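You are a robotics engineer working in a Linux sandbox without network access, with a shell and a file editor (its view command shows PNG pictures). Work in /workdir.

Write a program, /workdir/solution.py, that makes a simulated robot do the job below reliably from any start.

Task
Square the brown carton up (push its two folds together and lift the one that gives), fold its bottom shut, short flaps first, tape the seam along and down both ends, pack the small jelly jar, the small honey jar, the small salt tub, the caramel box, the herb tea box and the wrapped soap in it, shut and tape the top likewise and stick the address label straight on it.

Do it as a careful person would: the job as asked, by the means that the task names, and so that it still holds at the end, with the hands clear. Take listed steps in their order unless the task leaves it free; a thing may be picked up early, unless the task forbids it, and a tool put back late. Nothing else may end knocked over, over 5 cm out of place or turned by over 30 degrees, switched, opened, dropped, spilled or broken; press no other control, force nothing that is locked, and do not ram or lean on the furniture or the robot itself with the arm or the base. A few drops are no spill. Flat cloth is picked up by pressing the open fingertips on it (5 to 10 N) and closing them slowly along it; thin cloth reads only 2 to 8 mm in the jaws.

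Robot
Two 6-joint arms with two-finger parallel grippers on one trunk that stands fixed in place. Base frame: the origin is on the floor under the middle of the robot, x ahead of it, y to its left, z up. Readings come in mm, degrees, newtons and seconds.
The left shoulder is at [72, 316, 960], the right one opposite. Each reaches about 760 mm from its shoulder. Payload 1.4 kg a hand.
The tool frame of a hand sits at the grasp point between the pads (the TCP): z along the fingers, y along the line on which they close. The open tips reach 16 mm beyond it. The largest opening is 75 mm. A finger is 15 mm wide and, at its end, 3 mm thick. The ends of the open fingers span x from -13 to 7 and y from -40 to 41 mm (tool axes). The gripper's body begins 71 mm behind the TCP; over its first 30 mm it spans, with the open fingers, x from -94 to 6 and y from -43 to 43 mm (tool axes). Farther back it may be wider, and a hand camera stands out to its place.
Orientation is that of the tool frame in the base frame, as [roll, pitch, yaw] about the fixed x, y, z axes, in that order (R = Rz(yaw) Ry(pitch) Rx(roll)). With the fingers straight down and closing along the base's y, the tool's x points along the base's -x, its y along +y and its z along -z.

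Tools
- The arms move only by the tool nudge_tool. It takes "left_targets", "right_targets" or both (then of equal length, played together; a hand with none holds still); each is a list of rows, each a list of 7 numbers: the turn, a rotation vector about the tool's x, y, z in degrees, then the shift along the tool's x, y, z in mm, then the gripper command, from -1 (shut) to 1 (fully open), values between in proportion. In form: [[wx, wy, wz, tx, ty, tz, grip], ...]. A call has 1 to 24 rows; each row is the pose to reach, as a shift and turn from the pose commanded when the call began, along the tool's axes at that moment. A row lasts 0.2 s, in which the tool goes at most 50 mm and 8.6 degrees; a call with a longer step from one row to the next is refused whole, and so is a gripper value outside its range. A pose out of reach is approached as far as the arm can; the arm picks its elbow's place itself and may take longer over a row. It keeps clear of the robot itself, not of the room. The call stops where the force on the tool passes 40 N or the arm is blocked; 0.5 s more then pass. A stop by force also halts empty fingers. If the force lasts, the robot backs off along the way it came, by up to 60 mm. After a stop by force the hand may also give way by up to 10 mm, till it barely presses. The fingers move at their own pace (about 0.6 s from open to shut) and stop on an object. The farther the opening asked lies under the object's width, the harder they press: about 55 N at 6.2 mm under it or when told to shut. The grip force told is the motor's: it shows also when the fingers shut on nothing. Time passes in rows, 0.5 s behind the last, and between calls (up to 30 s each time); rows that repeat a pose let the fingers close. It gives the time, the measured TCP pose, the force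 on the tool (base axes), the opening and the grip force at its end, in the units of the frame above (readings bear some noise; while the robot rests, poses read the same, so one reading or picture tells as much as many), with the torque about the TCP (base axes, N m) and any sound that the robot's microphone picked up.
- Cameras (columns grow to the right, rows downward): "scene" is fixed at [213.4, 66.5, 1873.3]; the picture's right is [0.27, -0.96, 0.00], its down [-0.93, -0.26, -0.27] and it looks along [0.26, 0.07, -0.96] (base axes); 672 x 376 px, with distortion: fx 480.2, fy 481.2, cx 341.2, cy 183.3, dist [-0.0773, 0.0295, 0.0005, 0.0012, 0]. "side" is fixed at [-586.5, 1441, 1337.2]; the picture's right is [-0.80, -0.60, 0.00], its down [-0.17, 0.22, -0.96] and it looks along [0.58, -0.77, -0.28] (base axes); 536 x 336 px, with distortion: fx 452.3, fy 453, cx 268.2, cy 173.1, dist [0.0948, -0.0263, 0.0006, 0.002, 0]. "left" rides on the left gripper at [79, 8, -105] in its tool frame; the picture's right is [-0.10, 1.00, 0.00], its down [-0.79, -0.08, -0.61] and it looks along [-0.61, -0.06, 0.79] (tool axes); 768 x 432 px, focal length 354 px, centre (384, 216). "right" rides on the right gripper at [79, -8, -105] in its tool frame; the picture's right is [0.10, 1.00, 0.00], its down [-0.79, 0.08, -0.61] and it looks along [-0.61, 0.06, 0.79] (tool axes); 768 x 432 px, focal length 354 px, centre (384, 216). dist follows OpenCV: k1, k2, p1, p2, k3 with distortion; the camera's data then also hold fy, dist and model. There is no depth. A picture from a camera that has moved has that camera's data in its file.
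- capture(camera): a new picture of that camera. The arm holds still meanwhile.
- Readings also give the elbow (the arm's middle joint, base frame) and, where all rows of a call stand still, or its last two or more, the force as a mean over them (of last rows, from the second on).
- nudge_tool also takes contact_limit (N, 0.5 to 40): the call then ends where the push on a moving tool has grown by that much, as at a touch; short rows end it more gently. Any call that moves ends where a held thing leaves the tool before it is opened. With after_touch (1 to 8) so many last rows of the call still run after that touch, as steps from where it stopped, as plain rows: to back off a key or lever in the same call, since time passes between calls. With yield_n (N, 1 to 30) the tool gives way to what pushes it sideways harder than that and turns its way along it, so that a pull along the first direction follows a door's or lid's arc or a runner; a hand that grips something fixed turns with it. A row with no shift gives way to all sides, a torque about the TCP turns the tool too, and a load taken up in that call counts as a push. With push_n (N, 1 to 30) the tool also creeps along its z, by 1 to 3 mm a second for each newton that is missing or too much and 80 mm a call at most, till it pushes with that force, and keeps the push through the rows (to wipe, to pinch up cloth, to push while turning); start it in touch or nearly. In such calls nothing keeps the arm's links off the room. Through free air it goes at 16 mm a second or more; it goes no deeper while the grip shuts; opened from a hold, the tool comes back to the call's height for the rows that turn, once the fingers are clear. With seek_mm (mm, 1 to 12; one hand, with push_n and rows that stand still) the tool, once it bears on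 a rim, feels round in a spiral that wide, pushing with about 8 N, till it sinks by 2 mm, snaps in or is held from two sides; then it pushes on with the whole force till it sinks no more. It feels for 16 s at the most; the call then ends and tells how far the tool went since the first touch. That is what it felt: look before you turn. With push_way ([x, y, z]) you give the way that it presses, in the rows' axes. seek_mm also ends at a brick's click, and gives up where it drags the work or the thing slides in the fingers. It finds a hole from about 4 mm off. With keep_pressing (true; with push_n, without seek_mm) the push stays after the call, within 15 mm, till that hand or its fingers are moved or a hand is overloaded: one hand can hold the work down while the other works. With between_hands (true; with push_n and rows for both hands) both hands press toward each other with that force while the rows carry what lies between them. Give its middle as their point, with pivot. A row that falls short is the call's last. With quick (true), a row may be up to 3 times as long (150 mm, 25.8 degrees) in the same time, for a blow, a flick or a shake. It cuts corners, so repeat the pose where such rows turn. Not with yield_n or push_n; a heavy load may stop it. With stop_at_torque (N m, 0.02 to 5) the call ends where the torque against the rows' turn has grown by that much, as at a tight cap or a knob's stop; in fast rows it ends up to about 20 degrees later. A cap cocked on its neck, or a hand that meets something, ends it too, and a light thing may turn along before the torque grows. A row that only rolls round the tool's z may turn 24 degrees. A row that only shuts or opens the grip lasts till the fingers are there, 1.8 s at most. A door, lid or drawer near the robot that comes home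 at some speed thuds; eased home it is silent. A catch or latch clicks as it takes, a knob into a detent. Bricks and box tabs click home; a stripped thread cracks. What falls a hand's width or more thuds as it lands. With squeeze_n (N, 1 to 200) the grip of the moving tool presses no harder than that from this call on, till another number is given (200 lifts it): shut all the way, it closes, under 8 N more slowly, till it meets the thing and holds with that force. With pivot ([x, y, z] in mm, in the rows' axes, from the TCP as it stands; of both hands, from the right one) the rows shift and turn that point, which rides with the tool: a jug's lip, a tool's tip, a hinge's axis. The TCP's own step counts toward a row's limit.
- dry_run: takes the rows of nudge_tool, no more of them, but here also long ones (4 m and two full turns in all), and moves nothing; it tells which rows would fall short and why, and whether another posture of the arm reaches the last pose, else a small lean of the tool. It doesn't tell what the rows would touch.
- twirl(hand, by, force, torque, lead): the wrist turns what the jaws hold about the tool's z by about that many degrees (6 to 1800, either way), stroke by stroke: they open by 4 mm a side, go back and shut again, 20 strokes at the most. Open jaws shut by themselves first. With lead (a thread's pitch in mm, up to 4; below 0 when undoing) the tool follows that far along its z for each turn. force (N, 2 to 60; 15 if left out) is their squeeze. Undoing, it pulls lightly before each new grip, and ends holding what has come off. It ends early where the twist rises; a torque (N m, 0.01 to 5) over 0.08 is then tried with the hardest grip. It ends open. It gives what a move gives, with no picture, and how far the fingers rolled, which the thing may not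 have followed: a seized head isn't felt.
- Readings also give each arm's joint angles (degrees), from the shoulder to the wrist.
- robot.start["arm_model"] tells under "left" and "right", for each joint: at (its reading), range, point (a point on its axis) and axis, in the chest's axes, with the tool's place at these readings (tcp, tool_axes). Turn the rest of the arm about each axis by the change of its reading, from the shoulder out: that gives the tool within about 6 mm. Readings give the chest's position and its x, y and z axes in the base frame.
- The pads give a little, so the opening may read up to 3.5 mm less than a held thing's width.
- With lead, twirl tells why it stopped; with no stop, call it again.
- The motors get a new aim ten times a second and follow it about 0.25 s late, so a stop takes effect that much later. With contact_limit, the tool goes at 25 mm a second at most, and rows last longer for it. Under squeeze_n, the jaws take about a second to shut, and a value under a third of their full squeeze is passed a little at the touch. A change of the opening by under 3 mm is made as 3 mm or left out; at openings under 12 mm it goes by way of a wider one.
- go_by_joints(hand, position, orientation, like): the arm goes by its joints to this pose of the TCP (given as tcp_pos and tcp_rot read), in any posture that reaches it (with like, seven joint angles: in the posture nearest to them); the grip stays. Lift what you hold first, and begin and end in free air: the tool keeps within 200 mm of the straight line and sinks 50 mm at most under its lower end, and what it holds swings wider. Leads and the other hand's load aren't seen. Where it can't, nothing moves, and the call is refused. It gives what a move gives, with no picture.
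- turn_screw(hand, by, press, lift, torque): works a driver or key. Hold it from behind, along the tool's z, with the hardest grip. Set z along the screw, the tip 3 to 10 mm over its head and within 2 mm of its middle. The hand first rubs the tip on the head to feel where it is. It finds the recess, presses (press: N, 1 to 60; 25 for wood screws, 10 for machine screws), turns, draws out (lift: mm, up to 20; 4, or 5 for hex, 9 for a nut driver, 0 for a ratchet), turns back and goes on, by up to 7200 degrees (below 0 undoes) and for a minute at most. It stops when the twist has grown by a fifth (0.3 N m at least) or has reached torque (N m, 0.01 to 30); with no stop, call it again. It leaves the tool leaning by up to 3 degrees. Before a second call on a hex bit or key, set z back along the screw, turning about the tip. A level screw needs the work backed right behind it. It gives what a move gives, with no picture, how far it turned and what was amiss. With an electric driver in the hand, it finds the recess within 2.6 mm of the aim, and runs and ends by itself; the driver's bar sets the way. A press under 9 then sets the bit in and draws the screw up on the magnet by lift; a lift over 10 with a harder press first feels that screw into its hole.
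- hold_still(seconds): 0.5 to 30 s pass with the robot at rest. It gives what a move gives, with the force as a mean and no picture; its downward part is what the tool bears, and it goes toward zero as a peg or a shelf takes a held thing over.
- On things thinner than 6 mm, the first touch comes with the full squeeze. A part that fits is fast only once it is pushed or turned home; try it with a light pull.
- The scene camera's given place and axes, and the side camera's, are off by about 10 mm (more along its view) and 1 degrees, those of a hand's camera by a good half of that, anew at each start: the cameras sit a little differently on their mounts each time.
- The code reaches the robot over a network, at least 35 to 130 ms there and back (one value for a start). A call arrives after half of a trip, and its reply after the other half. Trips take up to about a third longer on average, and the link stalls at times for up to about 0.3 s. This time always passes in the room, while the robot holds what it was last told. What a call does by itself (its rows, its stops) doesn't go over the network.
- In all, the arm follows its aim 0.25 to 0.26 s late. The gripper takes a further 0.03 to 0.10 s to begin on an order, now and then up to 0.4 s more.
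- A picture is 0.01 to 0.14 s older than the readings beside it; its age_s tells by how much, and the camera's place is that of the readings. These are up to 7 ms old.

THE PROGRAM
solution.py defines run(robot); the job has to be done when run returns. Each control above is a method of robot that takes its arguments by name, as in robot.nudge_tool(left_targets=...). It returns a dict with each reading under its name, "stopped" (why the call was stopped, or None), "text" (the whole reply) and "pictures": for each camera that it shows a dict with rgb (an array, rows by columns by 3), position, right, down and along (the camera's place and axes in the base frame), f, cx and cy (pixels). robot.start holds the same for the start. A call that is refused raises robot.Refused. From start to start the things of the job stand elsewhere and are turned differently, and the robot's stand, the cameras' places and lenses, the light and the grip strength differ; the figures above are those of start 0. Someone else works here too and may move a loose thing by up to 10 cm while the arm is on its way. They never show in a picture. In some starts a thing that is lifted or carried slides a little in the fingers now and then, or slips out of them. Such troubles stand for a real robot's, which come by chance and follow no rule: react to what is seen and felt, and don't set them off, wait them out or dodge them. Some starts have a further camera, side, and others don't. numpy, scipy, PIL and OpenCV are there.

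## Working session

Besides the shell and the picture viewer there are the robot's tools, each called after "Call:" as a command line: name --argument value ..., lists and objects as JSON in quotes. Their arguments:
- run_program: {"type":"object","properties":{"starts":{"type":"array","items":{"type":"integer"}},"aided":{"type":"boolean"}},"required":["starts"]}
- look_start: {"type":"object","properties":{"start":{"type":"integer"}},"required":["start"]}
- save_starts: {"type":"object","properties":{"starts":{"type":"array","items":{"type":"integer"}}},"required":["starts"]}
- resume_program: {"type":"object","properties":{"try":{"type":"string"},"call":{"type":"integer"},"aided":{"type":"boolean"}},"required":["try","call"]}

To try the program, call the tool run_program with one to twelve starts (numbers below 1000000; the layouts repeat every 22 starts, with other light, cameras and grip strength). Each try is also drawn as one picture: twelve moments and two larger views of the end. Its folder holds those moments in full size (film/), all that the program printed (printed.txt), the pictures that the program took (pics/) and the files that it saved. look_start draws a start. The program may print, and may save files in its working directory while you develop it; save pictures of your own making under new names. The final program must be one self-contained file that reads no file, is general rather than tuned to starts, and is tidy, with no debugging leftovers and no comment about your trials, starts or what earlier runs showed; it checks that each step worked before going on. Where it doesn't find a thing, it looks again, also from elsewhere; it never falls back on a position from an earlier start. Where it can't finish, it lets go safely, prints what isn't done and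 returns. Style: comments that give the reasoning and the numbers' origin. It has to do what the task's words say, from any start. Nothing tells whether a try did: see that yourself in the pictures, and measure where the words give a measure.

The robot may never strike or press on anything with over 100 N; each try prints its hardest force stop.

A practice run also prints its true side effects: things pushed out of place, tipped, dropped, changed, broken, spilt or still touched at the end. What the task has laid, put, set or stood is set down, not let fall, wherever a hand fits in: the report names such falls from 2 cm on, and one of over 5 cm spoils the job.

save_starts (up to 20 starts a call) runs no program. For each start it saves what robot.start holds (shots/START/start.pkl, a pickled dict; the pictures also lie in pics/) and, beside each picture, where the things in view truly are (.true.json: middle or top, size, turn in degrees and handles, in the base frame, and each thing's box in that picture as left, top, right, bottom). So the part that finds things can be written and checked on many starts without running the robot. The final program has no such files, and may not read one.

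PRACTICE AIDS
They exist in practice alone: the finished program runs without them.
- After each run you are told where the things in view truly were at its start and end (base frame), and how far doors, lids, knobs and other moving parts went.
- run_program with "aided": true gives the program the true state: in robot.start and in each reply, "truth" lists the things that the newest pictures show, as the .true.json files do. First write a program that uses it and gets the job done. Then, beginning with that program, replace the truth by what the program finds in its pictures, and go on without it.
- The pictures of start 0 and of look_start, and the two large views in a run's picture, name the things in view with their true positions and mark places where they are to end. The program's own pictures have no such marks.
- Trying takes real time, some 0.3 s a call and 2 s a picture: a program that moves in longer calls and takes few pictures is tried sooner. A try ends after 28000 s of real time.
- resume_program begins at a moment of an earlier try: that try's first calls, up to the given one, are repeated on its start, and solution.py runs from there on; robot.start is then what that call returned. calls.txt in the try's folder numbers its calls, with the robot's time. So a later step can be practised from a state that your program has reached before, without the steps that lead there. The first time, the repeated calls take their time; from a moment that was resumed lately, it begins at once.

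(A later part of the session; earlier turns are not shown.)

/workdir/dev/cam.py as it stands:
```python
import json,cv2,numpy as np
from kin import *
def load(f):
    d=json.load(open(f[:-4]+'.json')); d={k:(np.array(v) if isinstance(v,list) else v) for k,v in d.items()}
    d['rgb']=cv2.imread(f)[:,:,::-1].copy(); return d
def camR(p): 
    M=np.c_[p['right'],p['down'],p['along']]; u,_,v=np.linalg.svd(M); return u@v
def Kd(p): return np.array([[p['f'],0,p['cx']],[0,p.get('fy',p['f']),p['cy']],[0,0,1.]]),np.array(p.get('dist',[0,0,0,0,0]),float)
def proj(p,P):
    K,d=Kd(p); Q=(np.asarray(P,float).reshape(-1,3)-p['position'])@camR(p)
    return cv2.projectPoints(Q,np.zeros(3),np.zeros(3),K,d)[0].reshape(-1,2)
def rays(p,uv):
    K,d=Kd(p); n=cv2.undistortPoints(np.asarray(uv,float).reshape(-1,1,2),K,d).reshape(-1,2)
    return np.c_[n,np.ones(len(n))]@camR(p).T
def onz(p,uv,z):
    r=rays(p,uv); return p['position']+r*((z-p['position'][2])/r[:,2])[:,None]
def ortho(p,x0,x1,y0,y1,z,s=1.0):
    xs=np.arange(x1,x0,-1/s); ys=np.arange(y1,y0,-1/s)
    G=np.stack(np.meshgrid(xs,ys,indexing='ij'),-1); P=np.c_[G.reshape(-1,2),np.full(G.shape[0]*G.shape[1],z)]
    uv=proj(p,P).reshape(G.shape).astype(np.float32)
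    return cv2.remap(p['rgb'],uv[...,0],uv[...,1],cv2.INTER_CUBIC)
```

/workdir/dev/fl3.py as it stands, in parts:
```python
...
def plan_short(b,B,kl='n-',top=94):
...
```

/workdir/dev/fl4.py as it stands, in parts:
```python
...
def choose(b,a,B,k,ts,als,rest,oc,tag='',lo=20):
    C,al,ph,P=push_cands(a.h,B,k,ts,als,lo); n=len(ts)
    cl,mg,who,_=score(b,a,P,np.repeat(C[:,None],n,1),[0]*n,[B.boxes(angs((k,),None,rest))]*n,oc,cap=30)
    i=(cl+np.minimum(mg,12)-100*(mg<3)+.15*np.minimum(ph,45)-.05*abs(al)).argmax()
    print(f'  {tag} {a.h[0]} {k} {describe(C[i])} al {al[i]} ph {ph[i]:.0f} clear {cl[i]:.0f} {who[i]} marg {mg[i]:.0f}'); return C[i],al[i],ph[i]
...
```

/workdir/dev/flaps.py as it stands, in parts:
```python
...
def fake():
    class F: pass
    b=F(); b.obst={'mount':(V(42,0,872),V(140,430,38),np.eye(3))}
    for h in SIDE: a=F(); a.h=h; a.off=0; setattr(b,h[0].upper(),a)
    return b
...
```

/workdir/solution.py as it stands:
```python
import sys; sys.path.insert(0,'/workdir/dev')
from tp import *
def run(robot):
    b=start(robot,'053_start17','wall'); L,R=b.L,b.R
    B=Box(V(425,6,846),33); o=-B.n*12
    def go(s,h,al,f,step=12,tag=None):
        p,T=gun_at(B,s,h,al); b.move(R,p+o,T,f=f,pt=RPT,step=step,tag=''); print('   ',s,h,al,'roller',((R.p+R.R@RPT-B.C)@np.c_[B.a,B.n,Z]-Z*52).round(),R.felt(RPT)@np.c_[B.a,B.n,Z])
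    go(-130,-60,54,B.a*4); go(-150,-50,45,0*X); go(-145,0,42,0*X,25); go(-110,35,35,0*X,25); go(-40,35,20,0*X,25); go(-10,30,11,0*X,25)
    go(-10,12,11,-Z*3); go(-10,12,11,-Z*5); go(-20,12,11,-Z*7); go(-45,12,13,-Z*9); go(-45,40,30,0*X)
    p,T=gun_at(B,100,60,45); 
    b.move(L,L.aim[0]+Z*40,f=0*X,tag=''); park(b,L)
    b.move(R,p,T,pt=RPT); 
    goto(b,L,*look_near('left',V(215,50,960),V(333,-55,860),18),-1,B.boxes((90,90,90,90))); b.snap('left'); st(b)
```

View /workdir/v/a.png

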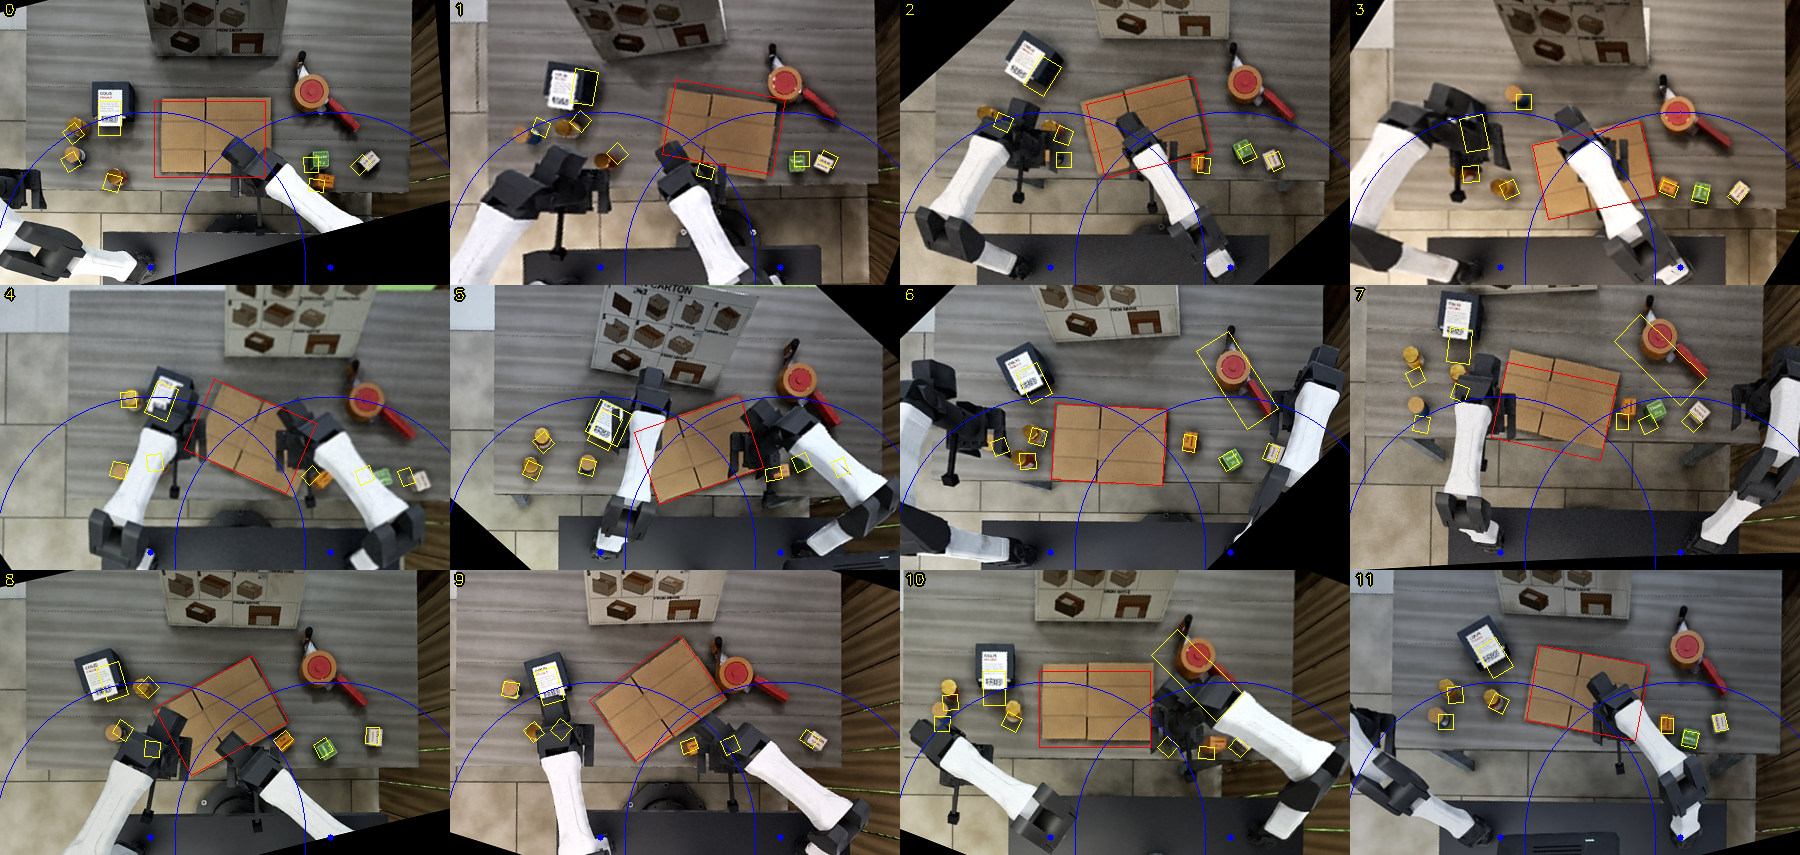

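View /workdir/v/b.png

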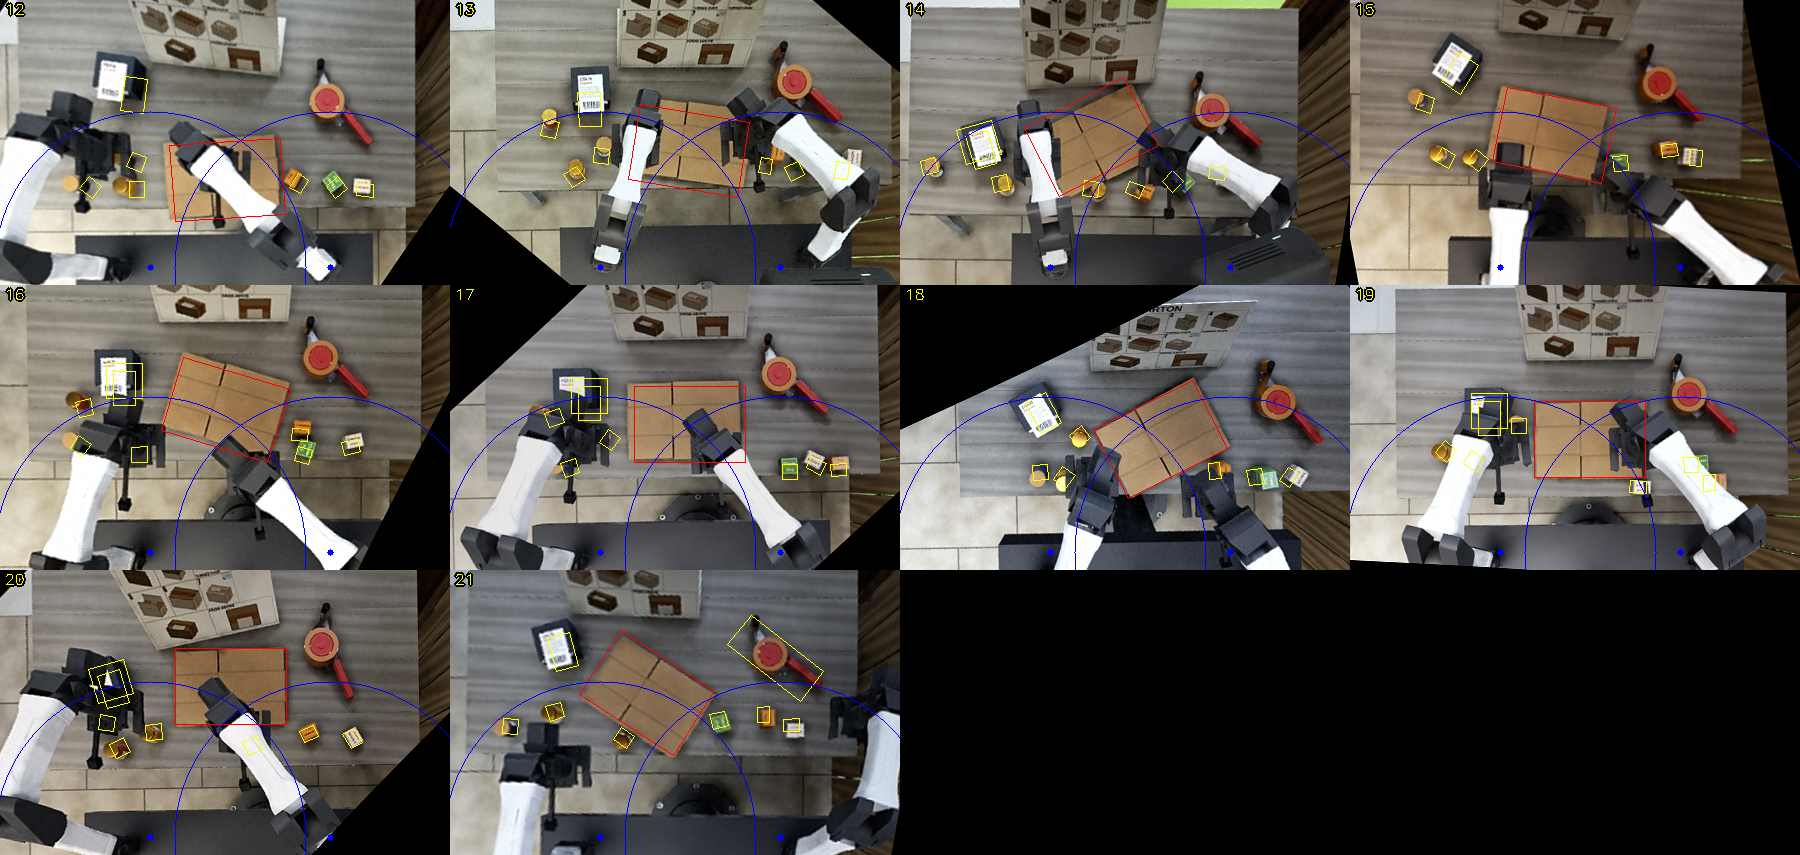

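```bash
cd /workdir; cat > /tmp/s3.py <<'E'
import sys; sys.path.insert(0,'/workdir/dev')
from tp import *
b=fake()
for C,A in((V(470,0,847),45),(V(490,10,847),55),(V(480,60,847),70),(V(500,0,776),50),(V(490,10,776),55),(V(480,60,776),70)):
    print(C,A); B=Box(C,A)
    for kl in('n-','n+'):
        try: plan_short(b,B,kl)
        except Exception as e: print(e)
    for a in(b.L,b.R):
        for k in('n+','n-'):
            try: choose(b,a,B,k,(0,0,50,93),(-70,-35,0,35,70),(90,90,0,30) if k=='n+' else (90,90,30,0),None,lo=35)
            except Exception as e: print(a.h,k,'none')
E
python3 /tmp/s3.py
```

```text
[470.   0. 847.] 45
  pair arms 38 [(7, 33, '3/1/plate'), (1, 16, '4/3/plate')]
   short n- (40, -1) tilt 40 az -22 cam 129 0 44.0
  pair arms 38 [(-4, 32, '4/1/f3'), (1, 19, '4/3/plate')]
   short n+ (40, 1) tilt 40 az -22 cam 148 0 41.0
   l n+ tilt 30 az 45 cam 45 al 70 ph 57 clear 10 3/2/plate marg 9
   l n- tilt 50 az -22 cam 94 al -70 ph 65 clear -6 3/2/plate marg 19
   r n+ tilt 60 az 45 cam -135 al -70 ph 40 clear 25 3/1/root marg 37
   r n- tilt 60 az 45 cam -135 al -70 ph 40 clear 25 3/1/root marg 39
[490.  10. 847.] 55
  pair arms 26 [(8, 13, '4/2/f3'), (1, 8, '4/3/plate')]
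   short n- (40, -1) tilt 30 az -22 cam 116 0 39.0
  pair arms 30 [(-2, 30, '4/1/f3'), (1, 17, '4/3/plate')]
   short n+ (40, 1) tilt 40 az 0 cam 180 0 43.0
   l n+ tilt 30 az 45 cam 62 al 70 ph 53 clear 13 3/1/root marg 8
   l n- tilt 40 az -45 cam 57 al 0 ph 61 clear -12 3/2/root marg 12
   r n+ tilt 60 az 68 cam -56 al -70 ph 35 clear 16 3/2/plate marg 44
   r n- tilt 40 az 23 cam 118 al -70 ph 44 clear 25 3/2/plate marg 32
[480.  60. 847.] 70
  pair arms 35 [(7, 50, '3/1/plate'), (-5, -19, '4/1/cam')]
   short n- (30, 1) tilt 40 az 0 cam 143 0 43.0
  pair arms 45 [(5, 20, '3/2/root'), (1, 12, '4/3/plate')]
   short n+ (40, 1) tilt 30 az 0 cam 163 -30 35.0
   l n+ tilt 30 az -112 cam -104 al -70 ph 52 clear 9 3/2/plate marg 11
   l n- tilt 50 az -67 cam -172 al -35 ph 59 clear 4 3/2/plate marg 8
   r n+ tilt 60 az 68 cam -127 al -70 ph 39 clear 24 3/1/root marg 51
   r n- tilt 40 az 45 cam 135 al -70 ph 40 clear 24 3/1/f3 marg 37
[500.   0. 776.] 50
  pair arms 37 [(8, 42, '3/1/plate'), (1, 28, '4/3/plate')]
   short n- (40, -1) tilt 40 az -22 cam 129 0 41.0
  pair arms 47 [(0, 18, '4/1/f3'), (1, 26, '4/3/plate')]
   short n+ (40, 1) tilt 30 az -22 cam 149 0 33.0
   l n+ tilt 30 az 45 cam 45 al 0 ph 45 clear 13 3/1/root marg 14
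   l n- tilt 50 az -22 cam -170 al 0 ph 62 clear -12 3/2/plate marg 31
   r n+ tilt 50 az 68 cam -27 al 35 ph 40 clear 21 3/1/plate marg 11
   r n- tilt 40 az 23 cam 118 al -70 ph 39 clear 26 3/1/f3 marg 33
[490.  10. 776.] 55
  pair arms 26 [(8, 34, '4/2/f3'), (1, 26, '4/3/plate')]
   short n- (40, -1) tilt 30 az -22 cam 116 0 39.0
  pair arms 49 [(6, 14, '4/1/root'), (1, 25, '4/3/plate')]
   short n+ (40, 1) tilt 30 az -22 cam 149 -30 31.0
   l n+ tilt 30 az 45 cam 62 al 0 ph 53 clear 13 3/1/root marg 15
   l n- tilt 50 az 0 cam 123 al 0 ph 57 clear -6 3/2/plate marg 11
   r n+ tilt 60 az 68 cam -56 al -70 ph 35 clear 16 3/2/plate marg 35
   r n- tilt 40 az 23 cam 118 al -70 ph 44 clear 25 3/2/plate marg 32
[480.  60. 776.] 70
  pair arms 29 [(7, 66, '3/1/plate'), (1, 15, '4/3/plate')]
   short n- (40, -1) tilt 40 az 0 cam 143 0 43.0
  pair arms 30 [(10, 14, '4/1/f3'), (1, 23, '4/3/plate')]
   short n+ (40, 1) tilt 10 az -45 cam 60 -30 47.0
   l n+ tilt 10 az -90 cam -135 al 70 ph 43 clear 16 3/2/root marg 19
   l n- tilt 50 az -67 cam -162 al 70 ph 63 clear 9 3/2/plate marg 16
   r n+ tilt 60 az 68 cam -127 al -70 ph 39 clear 24 3/1/root marg 43
   r n- tilt 40 az 45 cam 135 al -70 ph 40 clear 24 3/1/f3 marg 43
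```

```bash
cd /workdir
cat dev/pnp1.py dev/cal1.py dev/cal2.py; cat runs/009_start17/solution.py; ls runs/009_start17/pics | grep -c png; cat runs/009_start17/pics/000_left.json
```

```text
from cam import *
import pickle,sys
from scipy.optimize import least_squares
from scipy.ndimage import map_coordinates,gaussian_filter
sys.path.insert(0,'/workdir')
from mont import mont
# flat carton: (a along tube axis, b toward left), origin at middle
def outline():
    S=[((-127,-180,733),(-127,30,733)),((127,30,733),(127,-180,733)),((120,-183.5,733),(55,-183.5,733)),((45,-185,733),(-45,-185,733)),((-55,-183.5,733),(-120,-183.5,733)),
       ((-45,185,728),(45,185,728)),((123,175,728),(123,42,733)),((-123,42,733),(-123,175,728)),((-120,182,728),(-55,182,728)),((55,182,728),(120,182,728)),
       ((-122,33,733),(-55,33,733)),((55,33,733),(122,33,733))]
    P=[];T=[]
    for a,b in S:
        a=V(*a);b=V(*b);n=int(np.linalg.norm(b-a)/6)
        for t in np.linspace(0,1,n): P.append(a+(b-a)*t);T.append(unit(b-a))
    return np.array(P),np.array(T)
def pj(p,c,R,P):
    Q=(P-c)@R; return np.c_[Q[:,0]/Q[:,2]*p['f']+p['cx'],Q[:,1]/Q[:,2]*p['f']+p['cy']]
def fit(p,P,T):
    im=p['rgb'].astype(float); f=gaussian_filter(im[...,0]-im[...,2],0.7)
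    c0=p['position'];R0=camR(p); x=np.zeros(6)
    pose=lambda x:(c0+x[:3],Rot.from_rotvec(np.radians(x[3:])).as_matrix()@R0)
    for W in (35,20,10,5,3,3):
        uv=pj(p,*pose(x),P); t=pj(p,*pose(x),P+T)-uv; t/=np.linalg.norm(t,axis=1)[:,None]; n=np.c_[t[:,1],-t[:,0]]
        s=np.arange(-W,W+.1,.5); G=uv[:,None]+n[:,None]*s[None,:,None]
        pr=map_coordinates(f,[G[...,1],G[...,0]],order=1,mode='nearest'); g=-(pr[:,2:]-pr[:,:-2])*SG
        k=g.argmax(1).clip(1,g.shape[1]-2); i=np.arange(len(k)); a,b,c=g[i,k-1],g[i,k],g[i,k+1]
        d=s[k+1]+.5*np.clip(.5*(a-c)/(a-2*b+c-1e-9),-1,1); e=uv+n*d[:,None]
        fing=(abs(e[:,0]-384)<20+(e[:,1]-165)*0.9)&(e[:,1]>155)|(e[:,1]>380)
        ok=(b>8)&(e>4).all(1)&(e[:,0]<763)&(e[:,1]<427)&~fing
        r=least_squares(lambda x:np.r_[((pj(p,*pose(x),P)-e)*n).sum(1)[ok],x[:3]/30,x[3:]/6],x,loss='soft_l1' if W>10 else 'cauchy',f_scale=max(.5,W/8)); x=r.x
    cov=np.linalg.inv(r.jac.T@r.jac)
    return pose(x),x,np.median(abs(r.fun)),ok.sum(),e[ok],pj(p,*pose(x),P),(P[ok],e[ok],n[ok])
SG=1
if __name__=='__main__':
  for run in sys.argv[1:]:
    st,log=pickle.load(open(f'../runs/{run}/log.pkl','rb'))
    T={t['name']:t for t in st['truth']}; c=np.array(T['brown carton inside']['top']); Rz=rot(Z,T['brown carton inside']['yaw']+90); C=c+Rz@V(45,-75,0); C[2]=0
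    P,Tn=outline(); P=P@Rz.T+C; Tn=Tn@Rz.T; ims=[]
    for L in log:
        if 'pic' not in L: continue
        po,x,med,n,e,uv,obs=fit(L['pic'],P,Tn); L['true']=po; L['obs']=obs; L['med']=med
        im=L['pic']['rgb'][:,:,::-1].copy()
        for u in uv: cv2.circle(im,tuple(np.round(u).astype(int)),1,(0,255,0),-1)
        for u in e: cv2.circle(im,tuple(np.round(u).astype(int)),1,(0,0,255),-1)
        ims.append(im[::-1,::-1]); del L['pic']['rgb']
        if len(ims)%4==0: print(L['h'],x,'%.2f'%med,n)
    pickle.dump(log,open(f'../runs/{run}/fit.pkl','wb'))
    mont(ims[::11],'/workdir/v/a.png',2)
from id1 import *
from cam import *
from scipy.optimize import least_squares
import sys
np.set_printoptions(precision=2)
def rv(x): return Rot.from_rotvec(np.radians(x)).as_matrix()
for run in sys.argv[1:]:
  log=pickle.load(open(f'../runs/{run}/fit.pkl','rb'))
  for h in SIDE:
    D=[]
    for L in log:
      if L['h']!=h or 'true' not in L or len(L['obs'][0])<90 or L['med']>.6: continue
      r=L['r']; p=np.array(r[h+'_tcp_pos']);R=Rot.from_euler('xyz',r[h+'_tcp_rot'],degrees=True).as_matrix()
      q=ik(h,p,R)[0]; Rc=R.T@camR(L['pic']); tc=R.T@(L['pic']['position']-p)
      S,E,P,W,T,R=fk(h,q,True); u=V(cosd(SIDE[h]*q[0]),sind(SIDE[h]*q[0]),0)
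      cg=W+R@V(10,0,60)
      g=V(0,((E-S)@u*1.2+(P-S)@u*.8+(cg-S)@u*1.0)/1000,((P-E)@u*.8+(cg-E)@u)/1000,(cg-P)@u/100,np.cross(cg-W,-Z)@(R@rot(Z,-SIDE[h]*q[5])@X)*SIDE[h]/100,R[2,1]*SIDE[h])
      D.append((q,Rc,tc,L['obs'],L['true'],g,np.sign(L['q1']-L['q0']),L['pic']['f']))
    def campose(x,d):
        q,Rc,tc,obs,tru,g,sg,f=d
        p,R=fk(h,q+x[:6]+x[12:18]*g+x[18:24]*sg+x[24:30]*np.tanh(g*5)+x[30:36]*(q-V(0,30,90,40,90,0))/50)
        return p+R@(tc+x[6:9])+x[36:39],R@rv(x[9:12])@Rc
    def res(x,sig):
        out=[x/sig]
        for d in D:
            c,R=campose(x,d); P,e,n=[a[::4] for a in d[3]]; Q=(P-c)@R; uv=Q[:,:2]/Q[:,2:]*d[7]+[384,216]
            out.append(((uv-e)*n).sum(1)/1.0)
        return np.concatenate(out)
    print(run,h,len(D))
    for name,on in [('off',[]),('grav',[12]),('grav+dir',[12,18]),('grav+play',[12,24]),('grav+scale',[12,30]),('all',[12,18,24,30])]:
        sig=np.r_[[3]*6,[5]*3,[1]*3,[1e-3]*24,[1e-3]*3]
        for o in on: sig[o:o+6]=2
        s=least_squares(res,np.zeros(39),args=(sig,),x_scale=sig); x=s.x
        ep=[np.linalg.norm(campose(x,d)[0]-d[4][0]) for d in D]; er=[np.degrees(Rot.from_matrix(campose(x,d)[1]@d[4][1].T).magnitude()) for d in D]
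        print('  %-10s rms px %.2f pos %.1f rot %.2f'%(name,np.std(s.fun[39:]),np.median(ep),np.median(er)))
        if name in('all',): print('     off',x[:6],'cam',x[6:12],'\n     ',*[x[o:o+6] for o in on])
from core import *
from cam import *
from scipy.optimize import least_squares
import sys
np.set_printoptions(precision=2)
for run in sys.argv[1:]:
  log=pickle.load(open(f'../runs/{run}/fit.pkl','rb')); out={}
  for h in SIDE:
    D=[]
    for L in log:
      if L['h']!=h or 'true' not in L or len(L['obs'][0])<90 or L['med']>.3: continue
      r=L['r']; p=np.array(r[h+'_tcp_pos']);R=Rot.from_euler('xyz',r[h+'_tcp_rot'],degrees=True).as_matrix()
      q=ik(h,p,R)[0]; D.append((q,R.T@camR(L['pic']),R.T@(L['pic']['position']-p),L['obs'],L['true'],weight(h,q),L['pic']['f']))
    def campose(x,d):
        p,R=fk(h,d[0]+x[:6]+x[12:18]*d[5]); return p+R@(d[2]+x[6:9]),R@rv(x[9:12])@d[1]
    sig=np.r_[[2]*6,[5]*3,[.6]*3,[.2]*3,[1.5]*3]
    def res(x):
        out=[x/sig]
        for d in D:
            c,R=campose(x,d); P,e,n=[a[::6] for a in d[3]]; Q=(P-c)@R; out.append(((Q[:,:2]/Q[:,2:]*d[6]+[384,216]-e)*n).sum(1)/1.5)
        return np.concatenate(out)
    s=least_squares(res,np.zeros(18),x_scale=sig,loss='soft_l1'); x=s.x; out[h]=x
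    print(run,h,len(D),np.std(s.fun[18:])*1.5,x[:6],x[6:12],x[12:])
  pickle.dump(out,open(f'cal_{run[4:]}.pkl','wb'))
print(D[0][1],D[0][2],D[5][2])
import sys,pickle; sys.path.insert(0,'/workdir/dev')
from lib import *
def run(robot):
    b=Bot(robot); b.verbose=False; rng=np.random.default_rng(1); log=[]
    T={t['name']:t for t in robot.start['truth']}
    c=np.array(T['brown carton inside']['top']); yaw=T['brown carton inside']['yaw']; C=c+rot(Z,yaw+90)@V(45,-75,0); C[2]=730
    cmd={h:b.pose(h) for h in SIDE}
    def go(h,p,R):
        q0=ik(h,*cmd[h])[0]; q1=ik(h,p,R)[0]
        for k in range(1,80):
            P=[fk(h,q0+(q1-q0)*i/k) for i in range(k+1)]
            if all(np.linalg.norm(a[0]-b[0])<45 and np.degrees(Rot.from_matrix(a[1].T@b[1]).magnitude())<8 for a,b in zip(P,P[1:])): break
        P=P[1:]
        for i in range(0,k,24):
            p0,R0=cmd[h]
            r=b.call('nudge_tool',**{h+'_targets':[[*map(float,np.degrees(Rot.from_matrix(R0.T@R).as_rotvec())),*map(float,R0.T@(p-p0)),-1.0] for p,R in P[i:i+24]]})
            cmd[h]=P[i:i+24][-1]
            if r['stopped']: print(r['stopped'])
        log.append(dict(h=h,cmd=cmd[h],q0=q0,q1=q1,r={k:v for k,v in r.items() if k not in('pictures','truth')}))
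    for h in SIDE: go(h,V(300,-SIDE[h]*420,1000),frame(-Z,y=Y))
    for h in SIDE:
        n=0
        while n<22:
            eye=C+V(rng.uniform(-280,30),-SIDE[h]*rng.uniform(-40,300),rng.uniform(200,420))
            p,R=look_pose(h,eye,C,rng.uniform(5,18)); R=rot(C-eye,rng.uniform(-40,40))@R; p=eye-R@CAM[h][0]
            if ik(h,p,R)[1]<12 or p[2]<860 or p[0]<250: continue
            go(h,p,R); log[-1]['pic']=b.snap(h); n+=1
            if n%4==0:
                for j in range(3):
                    go(h,cmd[h][0]+rng.normal(size=3)*4,cmd[h][1])
        go(h,V(300,-SIDE[h]*420,1000),frame(-Z,y=Y))
    pickle.dump((robot.start,log),open('log.pkl','wb'))
48
{"position": [249.0, 228.4, 1050.6], "right": [0.0993, 0.9951, 0.0064], "down": [0.7828, -0.0821, 0.6169], "along": [0.6144, -0.0562, -0.7871], "f": 353.9, "cx": 384.0, "cy": 216.0, "age_s": 0.028}
```

```bash
cd /workdir; ls; ls dev; wc -l dev/*.py; ls runs | tail -5
```

```text
chk.py
dev
mont.py
pics
runs
shots
solution.py
start0
v
__pycache__
cal1.py
cal2.py
cal_start0.pkl
cal_start17.pkl
cam.py
core.py
ex.py
fl2.py
fl3.py
fl4.py
flaps.py
fold.py
id1.py
id2.py
id3.py
job.py
kin.py
lay.py
lib.py
opt.py
path.py
pnp1.py
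s1.py
s2.py
sil.py
tp.py
vw.py
   36 dev/cal1.py
   25 dev/cal2.py
   21 dev/cam.py
  152 dev/core.py
   45 dev/ex.py
   47 dev/fl2.py
   48 dev/fl3.py
   47 dev/fl4.py
   98 dev/flaps.py
   58 dev/fold.py
   15 dev/id1.py
   18 dev/id2.py
    8 dev/id3.py
  140 dev/job.py
   49 dev/kin.py
   28 dev/lay.py
  106 dev/lib.py
   90 dev/opt.py
   46 dev/path.py
   49 dev/pnp1.py
   23 dev/s1.py
   13 dev/s2.py
   19 dev/sil.py
   40 dev/tp.py
   16 dev/vw.py
 1237 total
050_start17
051_start17
052_start17
053_start17
054_start17
```

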